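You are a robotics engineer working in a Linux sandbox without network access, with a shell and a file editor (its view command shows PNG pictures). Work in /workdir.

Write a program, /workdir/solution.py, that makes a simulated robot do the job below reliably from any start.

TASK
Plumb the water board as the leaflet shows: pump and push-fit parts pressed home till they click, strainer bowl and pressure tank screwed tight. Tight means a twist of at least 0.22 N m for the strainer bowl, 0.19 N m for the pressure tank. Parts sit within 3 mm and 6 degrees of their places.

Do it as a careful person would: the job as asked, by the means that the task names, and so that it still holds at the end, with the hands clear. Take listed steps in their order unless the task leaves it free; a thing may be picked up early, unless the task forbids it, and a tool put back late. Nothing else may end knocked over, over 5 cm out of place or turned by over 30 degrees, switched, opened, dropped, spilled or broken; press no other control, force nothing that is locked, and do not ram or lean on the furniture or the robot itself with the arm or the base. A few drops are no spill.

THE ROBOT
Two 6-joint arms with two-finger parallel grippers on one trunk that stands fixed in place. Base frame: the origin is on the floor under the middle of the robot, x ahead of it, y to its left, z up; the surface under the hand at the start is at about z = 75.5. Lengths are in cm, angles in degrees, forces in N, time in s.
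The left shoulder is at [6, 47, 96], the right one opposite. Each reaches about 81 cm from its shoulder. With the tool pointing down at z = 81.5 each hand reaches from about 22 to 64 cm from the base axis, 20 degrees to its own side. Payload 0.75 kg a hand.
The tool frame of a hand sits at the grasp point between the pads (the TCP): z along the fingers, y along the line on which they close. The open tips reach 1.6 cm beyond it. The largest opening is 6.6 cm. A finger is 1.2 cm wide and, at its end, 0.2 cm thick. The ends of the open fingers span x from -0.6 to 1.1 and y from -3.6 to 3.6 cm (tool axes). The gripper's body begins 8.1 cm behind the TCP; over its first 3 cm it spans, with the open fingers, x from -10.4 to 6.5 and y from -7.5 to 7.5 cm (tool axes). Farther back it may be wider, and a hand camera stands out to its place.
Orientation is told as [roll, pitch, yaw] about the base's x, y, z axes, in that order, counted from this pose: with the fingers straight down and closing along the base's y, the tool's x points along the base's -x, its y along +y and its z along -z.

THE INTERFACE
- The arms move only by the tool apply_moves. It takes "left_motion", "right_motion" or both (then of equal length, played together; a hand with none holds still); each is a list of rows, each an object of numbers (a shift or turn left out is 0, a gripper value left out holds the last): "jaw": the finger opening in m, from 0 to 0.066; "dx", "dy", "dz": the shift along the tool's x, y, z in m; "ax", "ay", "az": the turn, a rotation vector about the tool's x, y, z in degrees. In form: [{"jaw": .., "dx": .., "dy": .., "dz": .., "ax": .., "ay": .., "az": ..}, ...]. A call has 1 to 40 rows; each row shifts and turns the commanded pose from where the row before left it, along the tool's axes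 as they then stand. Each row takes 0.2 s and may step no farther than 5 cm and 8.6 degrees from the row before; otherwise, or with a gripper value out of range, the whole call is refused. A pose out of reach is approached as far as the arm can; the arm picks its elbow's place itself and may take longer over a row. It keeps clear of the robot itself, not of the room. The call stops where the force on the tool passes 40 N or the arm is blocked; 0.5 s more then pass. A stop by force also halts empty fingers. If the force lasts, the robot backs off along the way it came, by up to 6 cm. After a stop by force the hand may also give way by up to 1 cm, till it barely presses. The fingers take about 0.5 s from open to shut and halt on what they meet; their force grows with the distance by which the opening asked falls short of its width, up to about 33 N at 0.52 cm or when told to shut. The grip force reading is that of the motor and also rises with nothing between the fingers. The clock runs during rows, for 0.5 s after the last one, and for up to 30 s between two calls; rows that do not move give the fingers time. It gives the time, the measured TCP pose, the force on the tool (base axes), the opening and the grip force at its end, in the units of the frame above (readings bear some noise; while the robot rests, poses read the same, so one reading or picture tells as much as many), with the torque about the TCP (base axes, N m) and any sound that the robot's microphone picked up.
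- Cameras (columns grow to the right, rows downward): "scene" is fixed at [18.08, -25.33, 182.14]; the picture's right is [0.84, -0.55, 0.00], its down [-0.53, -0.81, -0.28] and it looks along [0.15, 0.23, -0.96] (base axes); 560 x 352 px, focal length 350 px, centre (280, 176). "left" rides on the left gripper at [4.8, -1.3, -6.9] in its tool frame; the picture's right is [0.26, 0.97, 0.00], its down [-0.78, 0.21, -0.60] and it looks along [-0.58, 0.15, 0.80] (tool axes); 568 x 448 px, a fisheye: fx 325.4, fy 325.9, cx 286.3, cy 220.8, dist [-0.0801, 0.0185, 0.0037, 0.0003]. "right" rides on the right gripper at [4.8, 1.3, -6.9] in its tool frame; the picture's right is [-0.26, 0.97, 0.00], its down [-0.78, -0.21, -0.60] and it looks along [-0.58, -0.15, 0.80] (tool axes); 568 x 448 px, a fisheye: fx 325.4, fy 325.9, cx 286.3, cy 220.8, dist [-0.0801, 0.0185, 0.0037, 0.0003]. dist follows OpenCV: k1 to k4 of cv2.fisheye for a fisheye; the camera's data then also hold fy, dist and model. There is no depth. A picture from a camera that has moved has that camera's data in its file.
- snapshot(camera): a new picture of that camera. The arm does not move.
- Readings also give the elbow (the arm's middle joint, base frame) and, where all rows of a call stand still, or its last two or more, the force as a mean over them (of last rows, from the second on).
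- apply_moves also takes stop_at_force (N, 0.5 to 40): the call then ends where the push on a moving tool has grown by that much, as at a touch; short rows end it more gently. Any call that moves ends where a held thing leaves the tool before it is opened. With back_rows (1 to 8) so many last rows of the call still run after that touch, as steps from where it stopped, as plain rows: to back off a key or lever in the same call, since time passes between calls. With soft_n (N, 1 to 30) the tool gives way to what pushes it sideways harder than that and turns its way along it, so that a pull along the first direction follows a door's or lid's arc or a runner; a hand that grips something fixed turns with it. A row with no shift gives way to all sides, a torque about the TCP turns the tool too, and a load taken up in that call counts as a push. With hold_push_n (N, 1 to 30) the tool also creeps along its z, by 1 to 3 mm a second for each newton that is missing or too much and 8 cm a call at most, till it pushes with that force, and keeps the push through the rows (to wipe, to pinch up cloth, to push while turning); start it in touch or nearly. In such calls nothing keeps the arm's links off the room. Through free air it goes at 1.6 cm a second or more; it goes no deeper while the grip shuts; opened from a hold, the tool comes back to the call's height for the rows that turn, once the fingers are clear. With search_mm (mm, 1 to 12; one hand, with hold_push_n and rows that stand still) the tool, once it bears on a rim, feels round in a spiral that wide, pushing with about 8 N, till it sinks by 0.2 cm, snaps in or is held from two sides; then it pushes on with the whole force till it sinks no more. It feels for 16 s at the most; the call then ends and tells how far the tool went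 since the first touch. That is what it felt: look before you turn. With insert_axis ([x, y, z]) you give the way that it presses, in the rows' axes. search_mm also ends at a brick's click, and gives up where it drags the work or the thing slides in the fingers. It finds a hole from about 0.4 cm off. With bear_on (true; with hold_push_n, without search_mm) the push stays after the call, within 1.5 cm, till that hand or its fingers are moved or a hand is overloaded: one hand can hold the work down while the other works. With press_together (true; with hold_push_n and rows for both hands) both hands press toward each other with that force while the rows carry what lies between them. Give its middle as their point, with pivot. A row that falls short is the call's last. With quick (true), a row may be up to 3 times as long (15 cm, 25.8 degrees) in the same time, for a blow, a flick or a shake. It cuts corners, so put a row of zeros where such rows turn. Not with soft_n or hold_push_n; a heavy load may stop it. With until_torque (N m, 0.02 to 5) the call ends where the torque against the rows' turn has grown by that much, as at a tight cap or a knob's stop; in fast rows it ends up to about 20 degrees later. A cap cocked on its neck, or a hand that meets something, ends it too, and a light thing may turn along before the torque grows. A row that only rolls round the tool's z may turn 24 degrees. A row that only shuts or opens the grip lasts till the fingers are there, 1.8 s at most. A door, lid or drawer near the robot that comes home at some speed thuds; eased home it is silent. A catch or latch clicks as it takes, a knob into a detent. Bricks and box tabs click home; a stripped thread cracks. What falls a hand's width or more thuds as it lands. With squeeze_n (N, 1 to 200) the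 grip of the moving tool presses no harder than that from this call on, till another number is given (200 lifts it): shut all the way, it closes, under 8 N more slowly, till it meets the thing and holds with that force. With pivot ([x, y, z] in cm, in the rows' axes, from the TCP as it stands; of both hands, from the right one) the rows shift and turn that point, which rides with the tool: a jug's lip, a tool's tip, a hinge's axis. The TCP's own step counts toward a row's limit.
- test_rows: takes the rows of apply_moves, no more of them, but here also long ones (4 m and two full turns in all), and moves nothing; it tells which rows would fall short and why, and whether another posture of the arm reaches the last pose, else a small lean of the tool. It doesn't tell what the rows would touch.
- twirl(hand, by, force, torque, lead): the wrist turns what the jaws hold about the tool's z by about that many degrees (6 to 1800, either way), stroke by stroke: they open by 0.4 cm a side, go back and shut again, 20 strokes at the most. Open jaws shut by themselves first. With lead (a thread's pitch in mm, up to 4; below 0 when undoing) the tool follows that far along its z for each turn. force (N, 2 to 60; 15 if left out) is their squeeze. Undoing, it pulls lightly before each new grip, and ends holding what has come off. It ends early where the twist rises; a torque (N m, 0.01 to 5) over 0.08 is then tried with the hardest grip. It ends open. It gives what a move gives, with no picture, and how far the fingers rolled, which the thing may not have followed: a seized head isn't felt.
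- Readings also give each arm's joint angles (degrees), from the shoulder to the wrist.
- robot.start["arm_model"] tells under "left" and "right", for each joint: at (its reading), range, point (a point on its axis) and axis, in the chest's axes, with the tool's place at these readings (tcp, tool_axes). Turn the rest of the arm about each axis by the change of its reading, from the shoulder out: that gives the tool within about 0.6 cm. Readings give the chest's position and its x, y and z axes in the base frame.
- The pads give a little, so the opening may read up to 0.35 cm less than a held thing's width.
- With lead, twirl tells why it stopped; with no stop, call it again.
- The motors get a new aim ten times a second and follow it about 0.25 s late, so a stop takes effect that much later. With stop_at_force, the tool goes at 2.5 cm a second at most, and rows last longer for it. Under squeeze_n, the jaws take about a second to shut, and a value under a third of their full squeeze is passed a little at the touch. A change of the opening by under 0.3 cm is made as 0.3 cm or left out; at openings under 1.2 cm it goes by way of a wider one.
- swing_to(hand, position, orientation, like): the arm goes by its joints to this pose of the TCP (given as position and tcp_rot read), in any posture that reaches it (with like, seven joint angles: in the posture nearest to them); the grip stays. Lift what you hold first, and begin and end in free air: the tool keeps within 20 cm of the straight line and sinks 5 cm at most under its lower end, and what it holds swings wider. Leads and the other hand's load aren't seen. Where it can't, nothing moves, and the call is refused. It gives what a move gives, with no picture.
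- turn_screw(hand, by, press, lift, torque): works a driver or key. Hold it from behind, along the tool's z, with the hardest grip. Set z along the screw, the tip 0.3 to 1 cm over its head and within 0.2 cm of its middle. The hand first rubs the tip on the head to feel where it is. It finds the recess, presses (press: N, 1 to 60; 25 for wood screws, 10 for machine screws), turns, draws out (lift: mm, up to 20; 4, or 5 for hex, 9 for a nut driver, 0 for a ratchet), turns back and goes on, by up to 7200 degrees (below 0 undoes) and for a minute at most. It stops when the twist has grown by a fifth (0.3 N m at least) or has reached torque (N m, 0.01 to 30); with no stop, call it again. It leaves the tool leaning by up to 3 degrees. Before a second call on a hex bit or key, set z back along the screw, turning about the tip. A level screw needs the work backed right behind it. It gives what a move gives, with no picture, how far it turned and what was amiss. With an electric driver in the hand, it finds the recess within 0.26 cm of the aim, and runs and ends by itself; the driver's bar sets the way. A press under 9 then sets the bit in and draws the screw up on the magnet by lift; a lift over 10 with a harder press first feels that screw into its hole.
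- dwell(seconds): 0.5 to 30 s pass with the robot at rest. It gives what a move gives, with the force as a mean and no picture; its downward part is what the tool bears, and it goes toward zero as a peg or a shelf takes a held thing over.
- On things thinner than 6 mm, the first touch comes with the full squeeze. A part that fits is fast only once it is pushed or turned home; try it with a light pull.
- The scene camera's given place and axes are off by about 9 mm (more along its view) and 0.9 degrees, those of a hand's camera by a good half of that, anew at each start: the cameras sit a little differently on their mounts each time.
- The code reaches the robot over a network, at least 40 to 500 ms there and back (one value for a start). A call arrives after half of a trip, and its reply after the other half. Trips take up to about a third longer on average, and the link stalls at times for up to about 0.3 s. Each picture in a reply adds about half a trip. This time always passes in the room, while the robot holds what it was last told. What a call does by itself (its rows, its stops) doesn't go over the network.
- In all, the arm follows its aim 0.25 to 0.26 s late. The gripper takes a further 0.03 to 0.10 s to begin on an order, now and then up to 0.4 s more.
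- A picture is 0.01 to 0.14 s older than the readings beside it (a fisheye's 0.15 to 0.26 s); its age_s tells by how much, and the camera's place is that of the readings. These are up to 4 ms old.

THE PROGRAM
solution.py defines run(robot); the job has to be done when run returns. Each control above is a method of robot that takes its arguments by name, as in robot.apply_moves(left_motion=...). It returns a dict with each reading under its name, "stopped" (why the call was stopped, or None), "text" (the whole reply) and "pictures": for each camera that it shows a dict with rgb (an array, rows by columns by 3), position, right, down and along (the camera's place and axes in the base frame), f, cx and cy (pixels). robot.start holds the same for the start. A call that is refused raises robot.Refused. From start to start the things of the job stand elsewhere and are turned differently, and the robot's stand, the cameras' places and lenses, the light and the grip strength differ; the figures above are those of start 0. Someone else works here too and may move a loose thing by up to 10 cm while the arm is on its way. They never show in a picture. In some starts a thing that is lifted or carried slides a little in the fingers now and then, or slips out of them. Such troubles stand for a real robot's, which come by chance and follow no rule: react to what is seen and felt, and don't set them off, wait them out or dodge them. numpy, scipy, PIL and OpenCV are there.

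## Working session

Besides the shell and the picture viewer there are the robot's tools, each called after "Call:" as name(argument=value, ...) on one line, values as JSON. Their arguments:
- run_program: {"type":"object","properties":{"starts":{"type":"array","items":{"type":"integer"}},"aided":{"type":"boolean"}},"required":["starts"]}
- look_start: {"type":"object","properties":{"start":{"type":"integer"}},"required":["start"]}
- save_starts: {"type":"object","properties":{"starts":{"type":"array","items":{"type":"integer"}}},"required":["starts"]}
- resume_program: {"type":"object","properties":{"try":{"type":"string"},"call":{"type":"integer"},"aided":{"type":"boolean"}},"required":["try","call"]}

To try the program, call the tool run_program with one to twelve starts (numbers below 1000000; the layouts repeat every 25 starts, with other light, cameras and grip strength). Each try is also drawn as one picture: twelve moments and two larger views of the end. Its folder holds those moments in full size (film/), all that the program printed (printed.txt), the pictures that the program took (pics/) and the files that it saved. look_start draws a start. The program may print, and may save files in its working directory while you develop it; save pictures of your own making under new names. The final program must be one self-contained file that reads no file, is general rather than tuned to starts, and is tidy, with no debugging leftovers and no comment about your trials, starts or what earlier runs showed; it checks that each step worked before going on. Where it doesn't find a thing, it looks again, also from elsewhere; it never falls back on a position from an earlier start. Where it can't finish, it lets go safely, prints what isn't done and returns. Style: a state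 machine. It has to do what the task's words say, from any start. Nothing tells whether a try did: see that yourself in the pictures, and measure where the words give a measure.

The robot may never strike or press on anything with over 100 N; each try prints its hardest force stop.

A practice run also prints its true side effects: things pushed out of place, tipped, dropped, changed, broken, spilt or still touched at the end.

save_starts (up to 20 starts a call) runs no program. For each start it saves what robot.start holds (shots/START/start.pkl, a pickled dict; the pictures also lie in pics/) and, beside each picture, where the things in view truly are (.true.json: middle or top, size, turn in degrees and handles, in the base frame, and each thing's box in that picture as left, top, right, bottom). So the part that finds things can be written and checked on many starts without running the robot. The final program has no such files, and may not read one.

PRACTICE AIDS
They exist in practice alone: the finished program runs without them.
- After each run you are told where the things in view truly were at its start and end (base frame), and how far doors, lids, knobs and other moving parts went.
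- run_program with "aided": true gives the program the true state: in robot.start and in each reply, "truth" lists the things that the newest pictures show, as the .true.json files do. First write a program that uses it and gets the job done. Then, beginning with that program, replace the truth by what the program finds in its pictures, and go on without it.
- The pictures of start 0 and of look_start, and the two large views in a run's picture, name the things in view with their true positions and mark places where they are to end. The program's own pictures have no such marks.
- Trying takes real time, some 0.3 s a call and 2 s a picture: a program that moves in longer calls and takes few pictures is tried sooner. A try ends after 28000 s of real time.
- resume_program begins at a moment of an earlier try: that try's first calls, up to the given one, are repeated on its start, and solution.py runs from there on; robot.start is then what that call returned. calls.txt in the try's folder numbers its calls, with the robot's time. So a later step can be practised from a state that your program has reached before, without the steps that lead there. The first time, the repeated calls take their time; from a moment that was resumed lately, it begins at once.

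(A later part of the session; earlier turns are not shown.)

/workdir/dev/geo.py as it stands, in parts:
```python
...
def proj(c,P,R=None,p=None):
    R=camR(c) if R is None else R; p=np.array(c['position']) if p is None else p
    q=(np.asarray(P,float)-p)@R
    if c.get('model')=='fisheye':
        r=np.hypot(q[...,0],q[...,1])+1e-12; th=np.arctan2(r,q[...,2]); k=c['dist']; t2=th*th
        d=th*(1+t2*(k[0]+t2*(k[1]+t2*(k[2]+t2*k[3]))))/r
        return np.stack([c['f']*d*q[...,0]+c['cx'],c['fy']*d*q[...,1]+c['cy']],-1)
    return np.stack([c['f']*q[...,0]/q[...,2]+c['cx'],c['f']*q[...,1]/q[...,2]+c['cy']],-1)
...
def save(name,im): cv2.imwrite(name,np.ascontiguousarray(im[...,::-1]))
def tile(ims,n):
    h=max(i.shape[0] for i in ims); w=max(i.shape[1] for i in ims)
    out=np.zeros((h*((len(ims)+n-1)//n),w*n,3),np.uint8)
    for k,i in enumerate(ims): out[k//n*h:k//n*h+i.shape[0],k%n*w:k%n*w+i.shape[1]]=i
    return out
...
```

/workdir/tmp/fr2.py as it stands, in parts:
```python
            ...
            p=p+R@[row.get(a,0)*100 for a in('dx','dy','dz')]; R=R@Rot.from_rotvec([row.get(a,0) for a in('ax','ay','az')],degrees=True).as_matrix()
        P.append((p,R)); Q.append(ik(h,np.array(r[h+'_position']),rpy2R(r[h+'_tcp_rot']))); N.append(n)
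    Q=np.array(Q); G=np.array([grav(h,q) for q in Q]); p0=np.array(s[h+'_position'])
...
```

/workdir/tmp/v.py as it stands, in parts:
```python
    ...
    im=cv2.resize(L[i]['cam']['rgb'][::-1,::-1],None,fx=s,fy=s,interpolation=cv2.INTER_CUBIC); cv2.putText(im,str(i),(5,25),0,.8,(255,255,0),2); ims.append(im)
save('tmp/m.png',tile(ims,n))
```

```bash
cd /workdir; mkdir -p src; cat > src/00_head.py <<'E'
"""Plumbs the water board as its leaflet shows.

Lengths are in cm, angles in degrees, forces in N. A pose is a 4 x 4 matrix in the base frame.

The hand cameras place everything: solid models of the board and its parts are fitted to the edges
in their pictures. The same fits correct the arms' kinematics. A planner picks grips that both
reach and clear the surroundings, and a state machine works through the leaflet's steps.
"""
import itertools

import cv2
import numpy as np
from scipy.spatial import ConvexHull
from scipy.spatial.transform import Rotation

cv2.setNumThreads(1)
E
cat > src/10_math.py <<'E'
# ---------------------------------------------------------------- poses

X, Y, Z = np.eye(3)


def unit(v):
    v = np.asarray(v, float)
    return v / (np.linalg.norm(v, axis=-1, keepdims=True) + 1e-12)


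def norm(v):
    return np.linalg.norm(v, axis=-1)


def dot(a, b):
    return np.einsum('...i,...i->...', a, b)


def angle(a, b):
    return np.degrees(np.arccos(np.clip(dot(unit(a), unit(b)), -1, 1)))


def wrap(degrees):
    return (degrees + 180) % 360 - 180


def heading(v):
    return np.degrees(np.arctan2(v[..., 1], v[..., 0]))


def pose(rotation=None, position=(0, 0, 0)):
    result = np.eye(4)
    if rotation is not None:
        result[:3, :3] = rotation
    result[:3, 3] = position
    return result


def shift(x, y=None, z=None):
    return pose(None, x if y is None else (x, y, z))


def turn(axis, degrees):
    """Pose of a pure rotation; a stack of them for an array of angles."""
    radians = np.radians(degrees)[..., None, None]
    cross = np.cross(np.eye(3), unit(axis))
    result = np.zeros(radians.shape[:-2] + (4, 4))
    result[..., :3, :3] = np.eye(3) + np.sin(radians) * cross + (1 - np.cos(radians)) * (cross @ cross)
    result[..., 3, 3] = 1
    return result


def turn_about(point, axis, degrees):
    return shift(point) @ turn(axis, degrees) @ shift(-np.asarray(point, float))


def inverse(poses):
    result = np.zeros_like(poses)
    result[..., :3, :3] = np.swapaxes(poses[..., :3, :3], -1, -2)
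    result[..., :3, 3] = -np.einsum('...ji,...j->...i', poses[..., :3, :3], poses[..., :3, 3])
    result[..., 3, 3] = 1
    return result


def carry(poses, points):
    """The points moved by a pose, or by each of a stack of poses."""
    points = np.asarray(points, float)
    moved = points @ np.swapaxes(poses[..., :3, :3], -1, -2)
    return moved + (poses[..., :3, 3] if points.ndim == 1 else poses[..., None, :3, 3])


def nudged(start, step):
    """The pose turned about its own origin by step[:3] and shifted by step[3:], in base axes."""
    return pose(Rotation.from_rotvec(step[:3], degrees=True).as_matrix() @ start[:3, :3], start[:3, 3] + step[3:])


def offset(start, end):
    """The step that nudges start into end."""
    rotation = Rotation.from_matrix(end[:3, :3] @ start[:3, :3].T).as_rotvec(degrees=True)
    return np.r_[rotation, end[:3, 3] - start[:3, 3]]


def apart(a, b):
    """Distance and angle between two poses."""
    step = offset(a, b)
    return norm(step[3:]), norm(step[:3])


def frame(z_axis, y_hint, position=(0, 0, 0)):
    z_axis = unit(z_axis)
    x_axis = unit(np.cross(y_hint, z_axis))
    return pose(np.column_stack([x_axis, np.cross(z_axis, x_axis), z_axis]), position)


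def across(axis):
    """Two unit vectors square to the axis and to each other."""
    first = unit(np.cross(axis, X if abs(axis[0]) < 0.8 else Y))
    return first, np.cross(axis, first)


def stiffness(degrees, cm):
    """Information matrix of a pose that is known to so many degrees and cm along the base axes."""
    return np.diag(1 / np.r_[np.broadcast_to(degrees, 3), np.broadcast_to(cm, 3)].astype(float) ** 2)
E
cat > src/20_solids.py <<'E'
# ---------------------------------------------------------------- solid models

MAX_FACES = 16


class Rod:
    """A cylinder or cone from a to b. trust weighs its edges in a fit; 0 only hides what is behind."""

    def __init__(self, a, b, radius, colour, cap=None, end_radius=None, trust=1.0, rims=(1, 1)):
        self.a = np.array(a, float)
        self.length = norm(np.array(b, float) - self.a)
        self.axis = unit(np.array(b, float) - self.a)
        self.radii = radius, radius if end_radius is None else end_radius
        self.colour, self.cap = colour, cap or colour
        self.trust, self.rims = trust, rims
        self.middle = self.a + self.axis * self.length / 2
        self.reach = np.hypot(self.length / 2, max(self.radii))

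    def edges(self, eye, spacing):
        """Points, tangents and steps along the rims and along the outline seen from the eye."""
        u, v = across(self.axis)
        found = []
        for radius, height, wanted in zip(self.radii, (0, self.length), self.rims):
            if wanted:
                count = int(np.clip(round(6.28 * radius / spacing / 4) * 4, 12, 64))
                t = np.linspace(0, 2 * np.pi, count, endpoint=False)[:, None]
                found.append((self.a + height * self.axis + radius * (np.cos(t) * u + np.sin(t) * v),
                              np.cos(t) * v - np.sin(t) * u, 6.28 * radius / count))
        count = int(min(round(self.length / spacing), 60))
        if count:
            e, slope = eye - self.a, (self.radii[1] - self.radii[0]) / self.length
            cosine = (self.radii[0] + slope * (e @ self.axis)) / (np.hypot(e @ u, e @ v) + 1e-9)
            heights = (np.arange(count)[:, None] + 0.5) * self.length / count
            for side in (-1, 1):
                t = np.arctan2(e @ v, e @ u) + side * np.arccos(np.clip(cosine, -1, 1))
                radial = np.cos(t) * u + np.sin(t) * v
                along = self.axis + slope * radial
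                found.append((self.a + self.radii[0] * radial + heights * along,
                              np.tile(unit(along), (count, 1)), self.length / count))
        return found

    def distance(self, points):
        relative = points - self.middle
        height = relative @ self.axis
        radial = np.sqrt(np.maximum(dot(relative, relative) - height ** 2, 0))
        radial = radial - np.interp(height, (-self.length / 2, self.length / 2), self.radii)
        axial = np.abs(height) - self.length / 2
        return np.hypot(np.maximum(radial, 0), np.maximum(axial, 0)) + np.minimum(np.maximum(radial, axial), 0)


class Hull:
    """A convex solid with flat faces; faces that look up have the cap's colour."""

    def __init__(self, corners, colour, cap=None, trust=1.0):
        self.corners = np.array(corners, float)
        self.colour, self.cap, self.trust = colour, cap or colour, trust
        hull = ConvexHull(self.corners)
        self.faces = hull.equations[np.unique(hull.equations.round(4) + 0.0, axis=0, return_index=True)[1]]
        on_face = np.abs(self.corners @ self.faces[:, :3].T + self.faces[:, 3]) < 1e-3
        self.lines = [(i, j) for i, j in itertools.combinations(sorted(hull.vertices), 2)
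                      if (on_face[i] & on_face[j]).sum() >= 2]
        self.middle = self.corners.mean(0)
        self.reach = norm(self.corners - self.middle).max()

    def edges(self, eye, spacing):
        found = []
        for i, j in self.lines:
            line = self.corners[j] - self.corners[i]
            count = int(min(round(norm(line) / spacing), 40))
            if count:
                found.append((self.corners[i] + (np.arange(count)[:, None] + 0.5) / count * line,
                              np.tile(unit(line), (count, 1)), norm(line) / count))
        return found

    def distance(self, points):
        return (points @ self.faces[:, :3].T + self.faces[:, 3]).max(-1)


def box(xs, ys, zs, colour, cap=None, trust=1.0):
    return Hull(list(itertools.product(xs, ys, zs)), colour, cap, trust)


def upright(x, y, z0, z1, radius, colour, cap=None, **options):
    return Rod((x, y, z0), (x, y, z1), radius, colour, cap, **options)


class Shape:
    """Solids that move together."""

    def __init__(self, solids, spacing=0.3):
        self.solids, self.spacing = solids, spacing
        rods = [s for s in solids if isinstance(s, Rod)]
        hulls = [s for s in solids if isinstance(s, Hull)]
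        ordered = rods + hulls
        self.rod_count = len(rods)
        self.middles = np.array([s.middle for s in ordered])
        self.reaches = np.array([s.reach for s in ordered])
        self.colours = np.array([(s.colour, s.cap) for s in ordered], float)
        self.trusts = np.array([s.trust for s in ordered], float)
        self.rods = np.array([(*s.a, *s.axis, s.length, *s.radii) for s in rods]).reshape(-1, 9)
        self.faces = np.array([np.resize(s.faces, (MAX_FACES, 4)) for s in hulls]).reshape(-1, MAX_FACES, 4)
        self.middle = (self.middles.min(0) + self.middles.max(0)) / 2
        self.reach = (norm(self.middles - self.middle) + self.reaches).max()

    def edges(self, eye):
        """Points, tangents, steps and trust of all edges that a fit may use."""
        found = [(p, t, np.full(len(p), step), np.full(len(p), s.trust))
                 for s in self.solids if s.trust > 0 for p, t, step in s.edges(eye, self.spacing)]
        return [np.concatenate(column) for column in zip(*found)]

    def distance(self, points):
        return np.min([s.distance(points) for s in self.solids], axis=0)

    def cast(self, eye, rays):
        """Depth, colour and trust of what each ray from the eye meets first."""
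        towards = self.middles - eye
        along = rays @ towards.T
        ray, solid = np.nonzero((dot(towards, towards) - along ** 2 < self.reaches ** 2) & (along > -self.reaches))
        depth, cap = np.empty(len(ray)), np.empty(len(ray), int)
        rod = solid < self.rod_count
        with np.errstate(divide='ignore', invalid='ignore'):
            depth[rod], cap[rod] = self._meet_rods(eye, rays[ray[rod]], self.rods[solid[rod]])
            depth[~rod], cap[~rod] = self._meet_hulls(eye, rays[ray[~rod]], self.faces[solid[~rod] - self.rod_count])
        order = np.argsort(-depth)
        result = np.full(len(rays), np.inf), np.zeros((len(rays), 3)), np.zeros(len(rays))
        for column, values in zip(result, (depth, self.colours[solid, cap], self.trusts[solid])):
            column[ray[order]] = values[order]
        return result

    @staticmethod
    def _meet_rods(eye, rays, rods):
        start, axis, length, r0, r1 = eye - rods[:, :3], rods[:, 3:6], *rods[:, 6:].T
        slope, h0, dh = (r1 - r0) / length, dot(start, axis), dot(rays, axis)
        radius = r0 - 0.002 + slope * h0
        a = 1 - dh ** 2 * (1 + slope ** 2)
        b = dot(start, rays) - h0 * dh - radius * slope * dh
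        c = dot(start, start) - h0 ** 2 - radius ** 2
        side = (-b - np.sqrt(b * b - a * c)) / a
        height = h0 + side * dh
        side = np.where((side > 0) & (height >= 0) & (height <= length), side, np.inf)
        end = (np.where(dh < 0, length, 0) - h0) / dh
        end = np.where((end > 0) & (a * end ** 2 + 2 * b * end + c <= 0), end, np.inf)
        return np.minimum(side, end), (end < side) & (dh < 0)

    @staticmethod
    def _meet_hulls(eye, rays, faces):
        rate = dot(faces[..., :3], rays[:, None])
        t = -(faces[..., :3] @ eye + faces[..., 3] + 0.001) / rate
        entries = np.where(rate < 0, t, -np.inf)
        entry, leave = entries.max(1), np.where(rate >= 0, t, np.inf).min(1)
        top = faces[np.arange(len(rays)), entries.argmax(1), 2] > 0.9
        return np.where((entry < leave) & (leave > 0), np.maximum(entry, 0), np.inf), top


class Body:
    """A shape at a pose."""

    def __init__(self, name, shape, at=None):
        self.name, self.shape, self.pose = name, shape, at

    @property
    def position(self):
        return self.pose[:3, 3]

    @property
    def middle(self):
        return carry(self.pose, self.shape.middle)

    def distance(self, points):
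        return self.shape.distance(carry(inverse(self.pose), points))


def cast(bodies, eye, rays):
    """Depth, colour, trust and index of the body that each ray meets first."""
    depth, colour = np.full(len(rays), np.inf), np.tile(np.array(WOOD, float), (len(rays), 1))
    trust, index = np.ones(len(rays)), np.full(len(rays), -1)
    for i, body in enumerate(bodies):
        towards = body.middle - eye
        near = np.flatnonzero(towards @ towards - (rays @ towards) ** 2 < body.shape.reach ** 2)
        if len(near):
            d, c, t = body.shape.cast(carry(inverse(body.pose), eye), rays[near] @ body.pose[:3, :3])
            nearer = d < depth[near]
            hit = near[nearer]
            depth[hit], colour[hit], trust[hit], index[hit] = d[nearer], c[nearer], t[nearer], i
    return depth, colour, trust, index
E
cat > src/40_fit.py <<'E'
# ---------------------------------------------------------------- pictures and model fitting

TONE_AXES = np.array([[1 / 3, 1 / 3, 1 / 3], [1.0, -1.0, 0.0], [-0.7, -0.7, 1.4]]).T


def tone(rgb):
    """Log brightness and two log colour ratios; differences of these don't depend on the light."""
    return np.log(np.asarray(rgb, np.float32) + 14) @ TONE_AXES.astype(np.float32)


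class View:
    """A picture with its lens and the pose of its camera."""

    def __init__(self, picture):
        self.rgb = np.ascontiguousarray(picture['rgb'][..., :3])
        self.pose = frame(picture['along'], picture['down'], picture['position'])
        self.focal = np.array([picture['f'], picture.get('fy', picture['f'])], float)
        self.centre = np.array([picture['cx'], picture['cy']], float)
        self.dist = np.array(picture['dist']) if picture.get('model') == 'fisheye' else None
        self.size = np.array(self.rgb.shape[1::-1])
        self.hand = []

    @property
    def position(self):
        return self.pose[:3, 3]

    def _bend(self, theta):
        if self.dist is None:
            return np.tan(np.minimum(theta, 1.5))
        return theta * np.polyval(np.r_[self.dist[::-1], 1], np.minimum(theta, 1.4) ** 2)

    def project(self, points):
        local = (points - self.position) @ self.pose[:3, :3]
        radius = np.hypot(local[..., 0], local[..., 1]) + 1e-9
        scale = self._bend(np.arctan2(radius, local[..., 2])) / radius
        return local[..., :2] * scale[..., None] * self.focal + self.centre

    def rays(self, pixels):
        flat = (pixels - self.centre) / self.focal
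        radius = norm(flat) + 1e-9
        angles = np.linspace(0, 1.4, 400)
        theta = np.interp(radius, self._bend(angles), angles)
        local = np.concatenate([flat * (np.sin(theta) / radius)[..., None], np.cos(theta)[..., None]], -1)
        return local @ self.pose[:3, :3].T

    def shows(self, pixels, margin=4):
        inside = ((pixels > margin) & (pixels < self.size - 1 - margin)).all(-1)
        return inside & (norm(pixels - self.centre) < 0.97 * self.focal[0] - margin)

    def sample(self, pixels, image=None):
        grid = pixels.reshape(-1, pixels.shape[-2], 2).astype(np.float32)
        image = self.rgb.astype(np.float32) if image is None else image
        values = cv2.remap(image, grid, None, cv2.INTER_LINEAR, borderMode=cv2.BORDER_REPLICATE)
        return values.reshape(pixels.shape[:-1] + image.shape[2:])

    def on_level(self, pixels, z):
        """Where the rays through these pixels meet the height z."""
        rays = self.rays(pixels)
        return self.position + rays * ((z - self.position[2]) / np.minimum(rays[..., 2], -1e-3))[..., None]


class Outline:
    """The edges of a body that should show in a view, with the colours on their two sides."""

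    def __init__(self, view, body, others):
        self.view, self.body = view, body
        scene = [body] + [b for b in list(others) + view.hand if b is not body]
        local, tangents, steps, trust = body.shape.edges(carry(inverse(body.pose), view.position))
        points = carry(body.pose, local)
        pixels = view.project(points)
        along = (view.project(points + 0.01 * tangents @ body.pose[:3, :3].T) - pixels) * 100
        normals = unit(along)[:, ::-1] * (1, -1)
        weights = trust * np.minimum(norm(along) * steps / 5, 1)
        keep = np.flatnonzero(view.shows(pixels) & (weights > 0.02))
        probes = pixels[keep] + np.array([0, -1.0, 1.0])[:, None, None] * normals[keep]
        rays = view.rays(probes)
        rays[0] = unit(points[keep] - view.position)
        depth, colour, backing, index = cast(scene, view.position, rays.reshape(-1, 3))
        tones = tone(colour.reshape(3, -1, 3)[1:])
        own = index.reshape(3, -1)[1:] == 0
        good = ((depth[:len(keep)] > norm(points[keep] - view.position) - 0.03) & own.any(0)
                & (norm(tones[0] - tones[1]) > 0.12) & (backing.reshape(3, -1)[1:] >= 0).all(0))
        keep = keep[good]
        self.local, self.normals, self.weights = local[keep], normals[keep], weights[keep]
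        self.tones, self.own = tones[:, good], own[:, good]

    def __len__(self):
        return len(self.local)

    def points(self):
        return carry(self.body.pose, self.local)

    def likeness(self, before, after):
        """How well the tones on the two sides of an edge agree with the model, from 0 to 1."""
        expected = self.tones[0] - self.tones[1]
        size = norm(expected)
        seen = before - after
        strength = dot(seen, expected / size[:, None])
        score = np.clip(strength / np.clip(0.4 * size, 0.1, 0.45), 0, 1) * (strength / (norm(seen) + 1e-6)) ** 2
        for side, tones, own in zip((before, after), self.tones, self.own):
            spread = np.where(own, 0.35, 0.7) + 0.3 * norm(tones[:, 1:])
            score = score * np.exp(-0.5 * (norm(side[..., 1:] - tones[:, 1:]) / spread) ** 2)
        return score

    def search(self, reach):
        """Finds the candidate edges on a line across each sample."""
        self.pixels = self.view.project(self.points())
        steps = np.arange(-reach - 3, reach + 4.0)
        line = self.pixels + steps[:, None, None] * self.normals
        sideways = self.normals[:, ::-1] * (1, -1)
        profile = self.view.sample(np.stack([line - sideways, line, line + sideways])).mean(0)
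        tones = tone(profile)
        score = self.likeness((tones[:-6] + 2 * tones[1:-5]) / 3, (2 * tones[5:-1] + tones[6:]) / 3)
        slope = norm(2 * (profile[3:-1] - profile[1:-3]) + 0.5 * (profile[4:] - profile[:-4]))
        left, here, right = slope[:-2], slope[1:-1], slope[2:]
        fine = 0.5 * (left - right) / np.minimum(left - 2 * here + right, -1e-6)
        self.offsets = steps[3:-3, None] + np.clip(fine, -0.5, 0.5)
        self.scores = np.where((here >= left) & (here > right) & self.view.shows(line[3:-3], 2), score, 0)

    def match(self, spread):
        """Residual in pixels, weight and gradient by the point's position, for each sample."""
        points = self.points()
        pixels = self.view.project(points)
        misses = self.offsets - dot(pixels - self.pixels, self.normals)
        merit = self.scores * np.exp(-0.5 * (misses / spread) ** 2)
        best = merit.argmax(0), np.arange(len(self))
        gradient = dot(self.view.project(points + 0.01 * np.eye(3)[:, None]) - pixels, self.normals).T * 100
        share = merit[best] / (merit.sum(0) + 0.15)
        self.found = np.minimum(2 * merit[best], 1)
        return misses[best], self.weights * share, gradient, points


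class Fit:
    """Moves free cameras and bodies till the models' edges lie on the pictures' edges.

    free maps each thing to the information matrix that ties it to the pose it starts from.
    """

    def __init__(self, views, bodies, free, others=(), spreads=(10, 5, 2.5, 1.3), anchors=None):
        self.things = list(free)
        self.anchors = {thing: thing.pose.copy() for thing in free} | (anchors or {})
        self.free = free
        scene = list(bodies) + [b for b in others if b not in bodies]
        for spread in spreads:
            self.outlines = [Outline(view, body, scene) for view in views for body in bodies
                             if view in free or body in free]
            self.outlines = [o for o in self.outlines if len(o)]
            for outline in self.outlines:
                outline.search(int(2 * spread) + 2)
            for factor in (1, 0.85, 0.7, 0.7):
                self._step(max(spread * factor, 1.2))

    def _step(self, spread):
        size = 6 * len(self.things)
        self.seen, pull = np.zeros((size, size)), np.zeros(size)
        for outline in self.outlines:
            misses, weights, gradient, points = outline.match(spread)
            jacobian = np.zeros((len(outline), size))
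            for thing, sign in ((outline.body, 1), (outline.view, -1)):
                if thing in self.free:
                    at = 6 * self.things.index(thing)
                    jacobian[:, at:at + 3] = sign * np.radians(np.cross(points - thing.position, gradient))
                    jacobian[:, at + 3:at + 6] = sign * gradient
            weighted = jacobian.T * weights / (0.8 * spread) ** 2
            self.seen += weighted @ jacobian
            pull += weighted @ misses
        self.information = self.seen.copy()
        for i, thing in enumerate(self.things):
            block = slice(6 * i, 6 * i + 6)
            self.information[block, block] += self.free[thing]
            pull[block] += self.free[thing] @ offset(thing.pose, self.anchors[thing])
        for thing, step in zip(self.things, np.linalg.solve(self.information, pull).reshape(-1, 6)):
            thing.pose = nudged(thing.pose, step)

    def support(self, body=None, view=None):
        """Share of the expected edges that were found, and the number found."""
        chosen = [o for o in self.outlines if body in (None, o.body) and view in (None, o.view)]
        found = sum(o.weights @ o.found for o in chosen)
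        return found / (sum(o.weights.sum() for o in chosen) + 1e-6), found

    def covariance(self, thing):
        at = 6 * self.things.index(thing)
        return np.linalg.inv(self.information)[at:at + 6, at:at + 6]


def edge_scores(outline, pixels, blur):
    """Mean likeness of the outline at each of a stack of pixel positions."""
    image = cv2.GaussianBlur(tone(outline.view.rgb), (0, 0), blur * 0.6)
    sides = [outline.view.sample(pixels + side * blur * outline.normals, image) for side in (-1, 1)]
    score = outline.likeness(*sides) * outline.view.shows(pixels)
    return score @ outline.weights / outline.weights.sum()
E
cat > src/30_parts.py <<'E'
# ---------------------------------------------------------------- the things of the job

WOOD, PALE_WOOD, PLY_EDGE = (195, 150, 95), (235, 200, 130), (150, 115, 60)
BROWN, WHITE, SHADED_WHITE = (98, 72, 58), (228, 218, 203), (200, 186, 168)
GREY, DARK_GREY, BLACK, BORE = (150, 147, 138), (85, 82, 75), (36, 34, 30), (80, 70, 58)
SKY, AZURE, BRASS, YELLOW = (80, 140, 195), (45, 100, 170), (185, 125, 25), (235, 185, 20)
PAINTS = {'blue': (45, 75, 150), 'red': (185, 45, 35), 'green': (50, 115, 45)}
E
cat > dev/build.py <<'E'
import glob,sys,os
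def text(): return '\n\n'.join(open(f).read().rstrip('\n')+'\n' for f in sorted(glob.glob('/workdir/src/*.py')))
if __name__=='__main__': open(sys.argv[1] if len(sys.argv)>1 else '/workdir/solution.py','w').write(text())
E
cat > dev/S.py <<'E'
import os; os.environ['OPENBLAS_NUM_THREADS']='1'
import glob as _g
for _f in sorted(_g.glob('/workdir/src/*.py')): exec(compile(open(_f).read(),_f,'exec'))
import pickle,json,time,sys
from geo import save,tile,start,truth,calls
np.set_printoptions(precision=2,suppress=True,linewidth=200)
def draw(view,outlines,s=1,crop=None,flip=True,text=None):
    im=cv2.resize(view.rgb,None,fx=s,fy=s,interpolation=cv2.INTER_CUBIC)
    for o in outlines:
        if o.view is not view: continue
        f=getattr(o,'found',np.ones(len(o)))
        for p,k in zip(view.project(o.points()),f):
            cv2.circle(im,tuple(int(v) for v in ((p+.5)*s-.5)*16),16 if s>1.5 else 8,(0,255,0) if k>.5 else (255,0,255),-1,cv2.LINE_AA,4)
    if crop is not None:
        c,r=crop; c=np.clip(c,r,view.size-r); im=im[int((c[1]-r)*s):int((c[1]+r)*s),int((c[0]-r)*s):int((c[0]+r)*s)]
    if flip and view.dist is not None: im=im[::-1,::-1].copy()
    if text is not None: cv2.putText(im,str(text),(4,18),0,.55,(255,255,0),2)
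    return im
def render(view,bodies,step=1):
    u,v=np.meshgrid(np.arange(0,view.size[0],step),np.arange(0,view.size[1],step))
    d,c,t,i=cast(bodies+view.hand,view.position,view.rays(np.stack([u,v],-1).reshape(-1,2).astype(float)))
    return c.reshape(u.shape+(3,)).astype(np.uint8)
E
cat > tmp/fg.py <<'E'
import sys; sys.path.insert(0,'dev')
from S import *
L=pickle.load(open('runs/007_start9/log.pkl','rb'))
ims=[]
for i in (0,4):
    im=cv2.resize((np.clip(L[i]['cam']['rgb']/255.,0,1)**.55*255).astype(np.uint8),None,fx=1.75,fy=1.75,interpolation=cv2.INTER_CUBIC)
    for k in range(0,568,50): cv2.putText(im,str(k),(int(k*1.75),12),0,.45,(255,0,0),1); cv2.putText(im,str(k),(0,int(k*1.75)),0,.45,(255,0,0),1)
    ims.append(im)
b=[cv2.resize((np.clip(L[i]['cam']['rgb'][::-1,::-1][40:380,205:470]/255.,0,1)**.6*255).astype(np.uint8),None,fx=2.5,fy=2.5,interpolation=cv2.INTER_CUBIC) for i in (10,15,14)]
a=tile(ims,2); b=tile(b,3); save('tmp/m.png',np.vstack([a[:,:b.shape[1]],b[:,:a.shape[1]]]))
E
python3 tmp/fg.py
```

```text
(no output)
```

View /workdir/tmp/m.png

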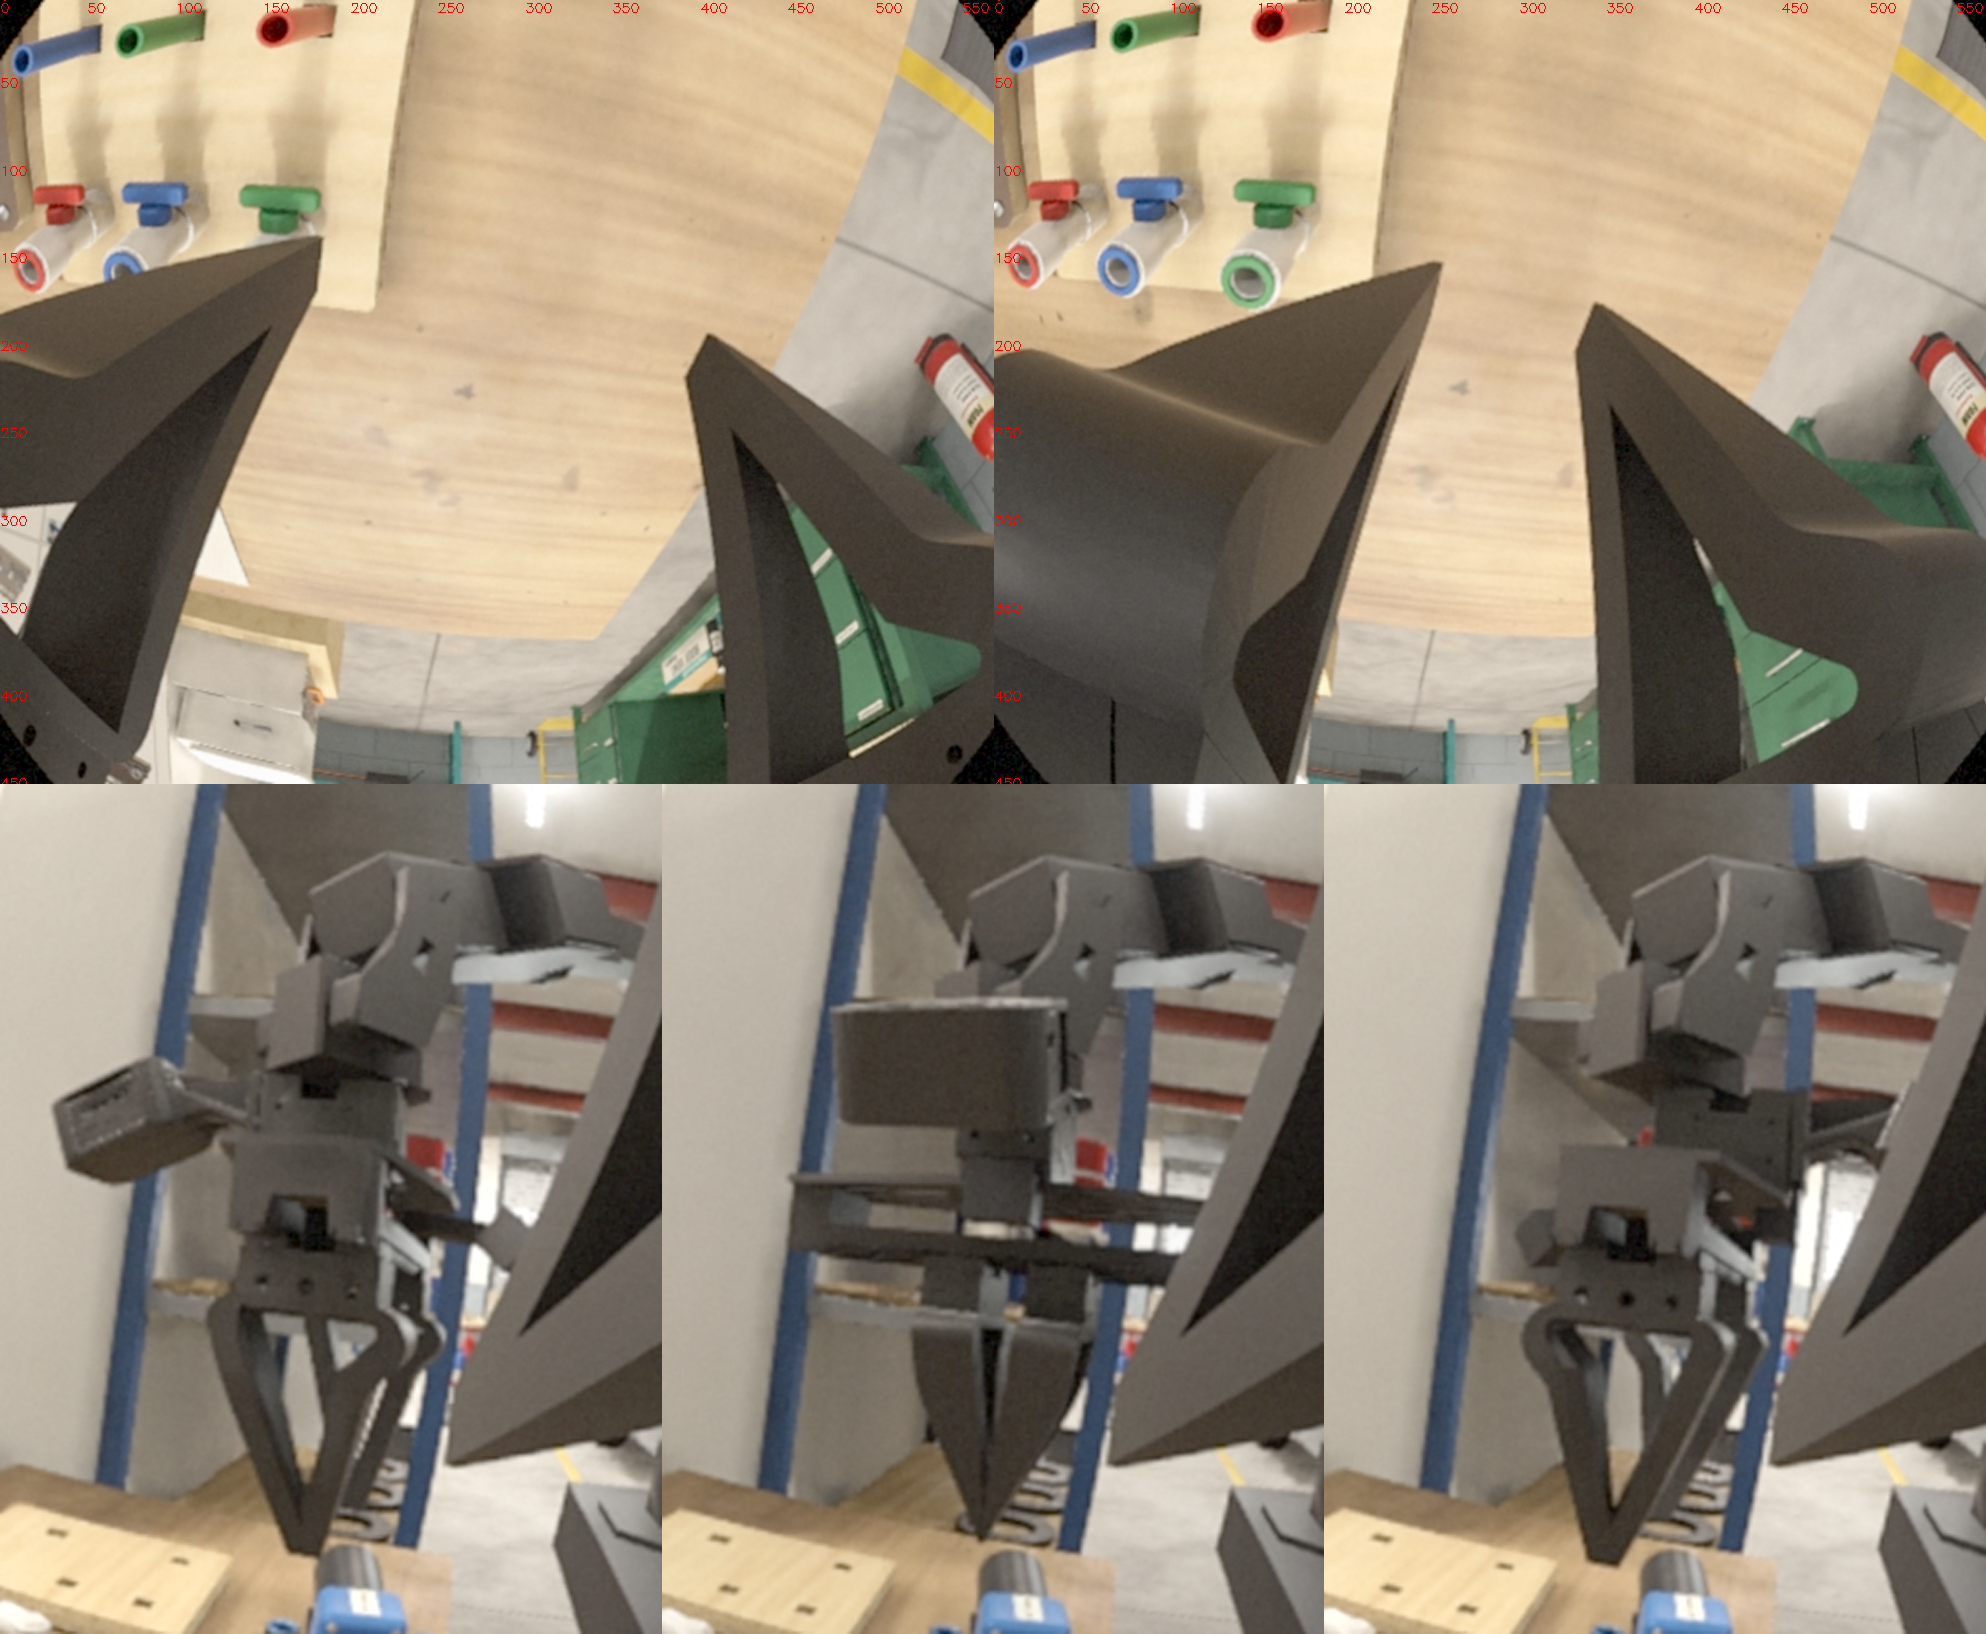

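```bash
cd /workdir; cat > dev/dims.py <<'E'
from S import *
from scipy.spatial import cKDTree
def fit_dims(build,P,free,groups,spreads=(4,2.5,1.5,1.3,1.3),prior=.3,verbose=True):
    """build(P)->{key:Shape}; groups: list of dict(views,bodies,free,others); bodies carry .key"""
    P0=dict(P); anchors=[g.setdefault('anchors',{t:t.pose.copy() for t in g['free']}) for g in groups]
    for sp in spreads:
        sh=build(P); pert=[build({**P,k:P[k]+1e-5}) for k in free]
        n=len(free); H=np.eye(n)/prior**2; b=np.array([(P0[k]-P[k])/prior**2 for k in free]); fits=[]; ss=0;sw=0
        for g,an in zip(groups,anchors):
            for body in g['bodies']+g.get('others',[]):
                if hasattr(body,'key'): body.shape=sh[body.key]
            f=Fit(g['views'],g['bodies'],g['free'],g.get('others',[]),spreads=(sp,),anchors=an); fits.append(f)
            m=6*len(f.things); Hpp=np.zeros((n,n)); Hpx=np.zeros((n,m)); bp=np.zeros(n)
            for o in f.outlines:
                if not hasattr(o.body,'key'): continue
                s=max(sp*.7,1.2); mis,w,gr,pts=o.match(s); eye=carry(inverse(o.body.pose),o.view.position)
                base=o.body.shape.edges(eye)[0]; idx=cKDTree(base).query(o.local)[1]; Jp=np.zeros((len(o),n))
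                for k in range(n):
                    q=pert[k][o.body.key].edges(eye)[0]
                    if q.shape==base.shape:
                        d=(q[idx]-base[idx])/1e-5
                        if abs(d).max()<50: Jp[:,k]=dot(d@o.body.pose[:3,:3].T,gr)
                Jx=np.zeros((len(o),m))
                for t,sg in((o.body,1),(o.view,-1)):
                    if t in f.free:
                        a=6*f.things.index(t); Jx[:,a:a+3]=sg*np.radians(np.cross(pts-t.position,gr)); Jx[:,a+3:a+6]=sg*gr
                W=Jp.T*w/(.8*s)**2; Hpp+=W@Jp; Hpx+=W@Jx; bp+=W@mis; ss+=w@mis**2; sw+=w.sum()
            H+=Hpp-Hpx@np.linalg.solve(f.information,Hpx.T); b+=bp
        d=np.linalg.solve(H,b) if n else []
        for k,v in zip(free,d): P[k]=float(P[k]+v)
        if verbose: print('spread',sp,'rms',round((ss/sw)**.5,3),'support',np.round([f.support()[0] for f in fits][:30],2))
    sd=np.sqrt(np.diag(np.linalg.inv(H))) if n else []
    print(', '.join(f'{k}={P[k]:.3f}({s:.3f})' for k,s in zip(free,sd)))
    return fits
E
cat > tmp/fg.py <<'E'
import sys; sys.path.insert(0,'dev')
from dims import *
R0=np.diag([-1.,1,-1])
def toolpose(r,h): return pose(Rotation.from_euler('xyz',r[h+'_tcp_rot'],degrees=True).as_matrix()@R0,r[h+'_position'])
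P=dict(xa=-.3,xb=.55,xc=-2.2,xd=2.9,y0=0,y1=.2,t0=.08,t1=1.6,t2=1.6)
def build(P):
    out={}
    for s in(1,-1):
        c=[(P['xa'],P['y0'],1.6),(P['xb'],P['y0'],1.6),(P['xc'],P['y1'],-4),(P['xd'],P['y1'],-4),(P['xa'],P['t0'],1.6),(P['xb'],P['t0'],1.6),(P['xc'],P['t1'],-4),(P['xd'],P['t1'],-4)]
        sol=[Hull(np.array(c)*(1,s,1),BLACK),box((1.5,3.6),(s*.0,s*2.6),(-7,-2.5),BLACK,trust=-1),box((-3.2,3.6),(s*.0,s*2.6),(-7,-3.8),BLACK,trust=-1)]
        out[s]=Shape(sol,.12)
    return out
G=[];sh=build(P)
def group(c,r,h):
    v=View(c); v.pose=inverse(toolpose(r,h))@v.pose; w=r[h+'_width']; bs=[]
    for s in(1,-1):
        b=Body('f',sh[s],shift(0,s*w/2,0)); b.key=s; bs.append(b)
    return dict(views=[v],bodies=bs,free={v:stiffness(.35,.3)},anchors={v:v.pose.copy()})
for i in range(40):
    s=start(i)
    for h in('left','right'): G.append(group(s['pictures'][h],s,h))
def coarse(g):
    v=g['views'][0]; os_=[Outline(v,b,g['bodies']) for b in g['bodies']]
    d=np.array(list(itertools.product(np.arange(-1,1.01,.1),np.arange(-.9,.91,.1),np.arange(-.9,.91,.3))))
    sc=sum(edge_scores(o,v.project(o.points()[None]-d[:,None]),3) for o in os_)-.02*dot(d,d)
    v.pose=shift(d[sc.argmax()])@v.pose
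for g in G: coarse(g)
f=fit_dims(build,P,['xa','xb','xc','xd','y1','t0','t1'],G,spreads=(6,4,3,2,2,1.5,1.5))
O=np.array([offset(g['anchors'][g['views'][0]],g['views'][0].pose) for g in G]); print(O[::2].mean(0),O[::2].std(0),O[1::2].mean(0),O[1::2].std(0))
save('tmp/m.png',tile([draw(g['views'][0],x.outlines) for g,x in zip(G[:6],f)],3))
E
time python3 tmp/fg.py
```

```text
spread 6 rms 3.166 support [0.6  0.62 0.61 0.72 0.71 0.85 0.7  0.77 0.67 0.83 0.52 0.69 0.68 0.73 0.68 0.78 0.66 0.77 0.68 0.8  0.56 0.77 0.75 0.78 0.63 0.79 0.7  0.79 0.64 0.76]
spread 4 rms 1.349 support [0.67 0.8  0.74 0.74 0.84 0.9  0.84 0.87 0.71 0.97 0.64 0.83 0.82 0.9  0.73 0.87 0.76 0.93 0.84 0.97 0.6  0.71 0.87 0.9  0.74 0.92 0.79 0.94 0.73 0.92]
spread 3 rms 0.697 support [0.72 0.83 0.78 0.84 0.85 0.9  0.85 0.87 0.74 1.   0.67 0.85 0.85 0.92 0.87 0.89 0.8  0.95 0.87 0.99 0.63 0.89 0.88 0.95 0.79 0.96 0.83 0.97 0.73 0.9 ]
spread 2 rms 1.101 support [0.06 0.18 0.15 0.07 0.19 0.18 0.11 0.24 0.04 0.17 0.09 0.23 0.1  0.25 0.04 0.22 0.1  0.19 0.11 0.21 0.07 0.05 0.07 0.22 0.11 0.11 0.07 0.19 0.16 0.2 ]
spread 2 rms 1.092 support [0.1  0.16 0.14 0.06 0.22 0.16 0.15 0.19 0.03 0.15 0.06 0.21 0.12 0.24 0.09 0.19 0.08 0.17 0.09 0.17 0.06 0.05 0.06 0.2  0.13 0.14 0.07 0.18 0.18 0.18]
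spread 1.5 rms 0.912 support [0.04 0.12 0.13 0.05 0.18 0.13 0.05 0.14 0.03 0.13 0.04 0.17 0.09 0.14 0.03 0.15 0.08 0.13 0.06 0.18 0.04 0.04 0.07 0.13 0.06 0.1  0.03 0.06 0.12 0.13]
spread 1.5 rms 0.981 support [0.03 0.03 0.04 0.15 0.1  0.02 0.12 0.22 0.06 0.19 0.14 0.2  0.13 0.17 0.04 0.04 0.04 0.15 0.15 0.16 0.07 0.13 0.1  0.18 0.08 0.16 0.1  0.16 0.07 0.15]
xa=1.393(0.010), xb=2.673(0.004), xc=0.396(0.009), xd=4.046(nan), y1=-0.049(nan), t0=-0.161(nan), t1=0.910(0.013)
[ 0.16  0.05 -0.01 -0.13 -0.01 -0.19] [0.27 0.24 0.2  0.34 0.28 0.4 ] [-0.31  0.05 -0.16 -0.1   0.19 -0.38] [0.4  0.22 0.29 0.39 0.32 0.45]/workdir/dev/dims.py:32: RuntimeWarning: invalid value encountered in sqrt
  sd=np.sqrt(np.diag(np.linalg.inv(H))) if n else []

real	0m11.906s
user	0m11.272s
sys	0m0.604s
```

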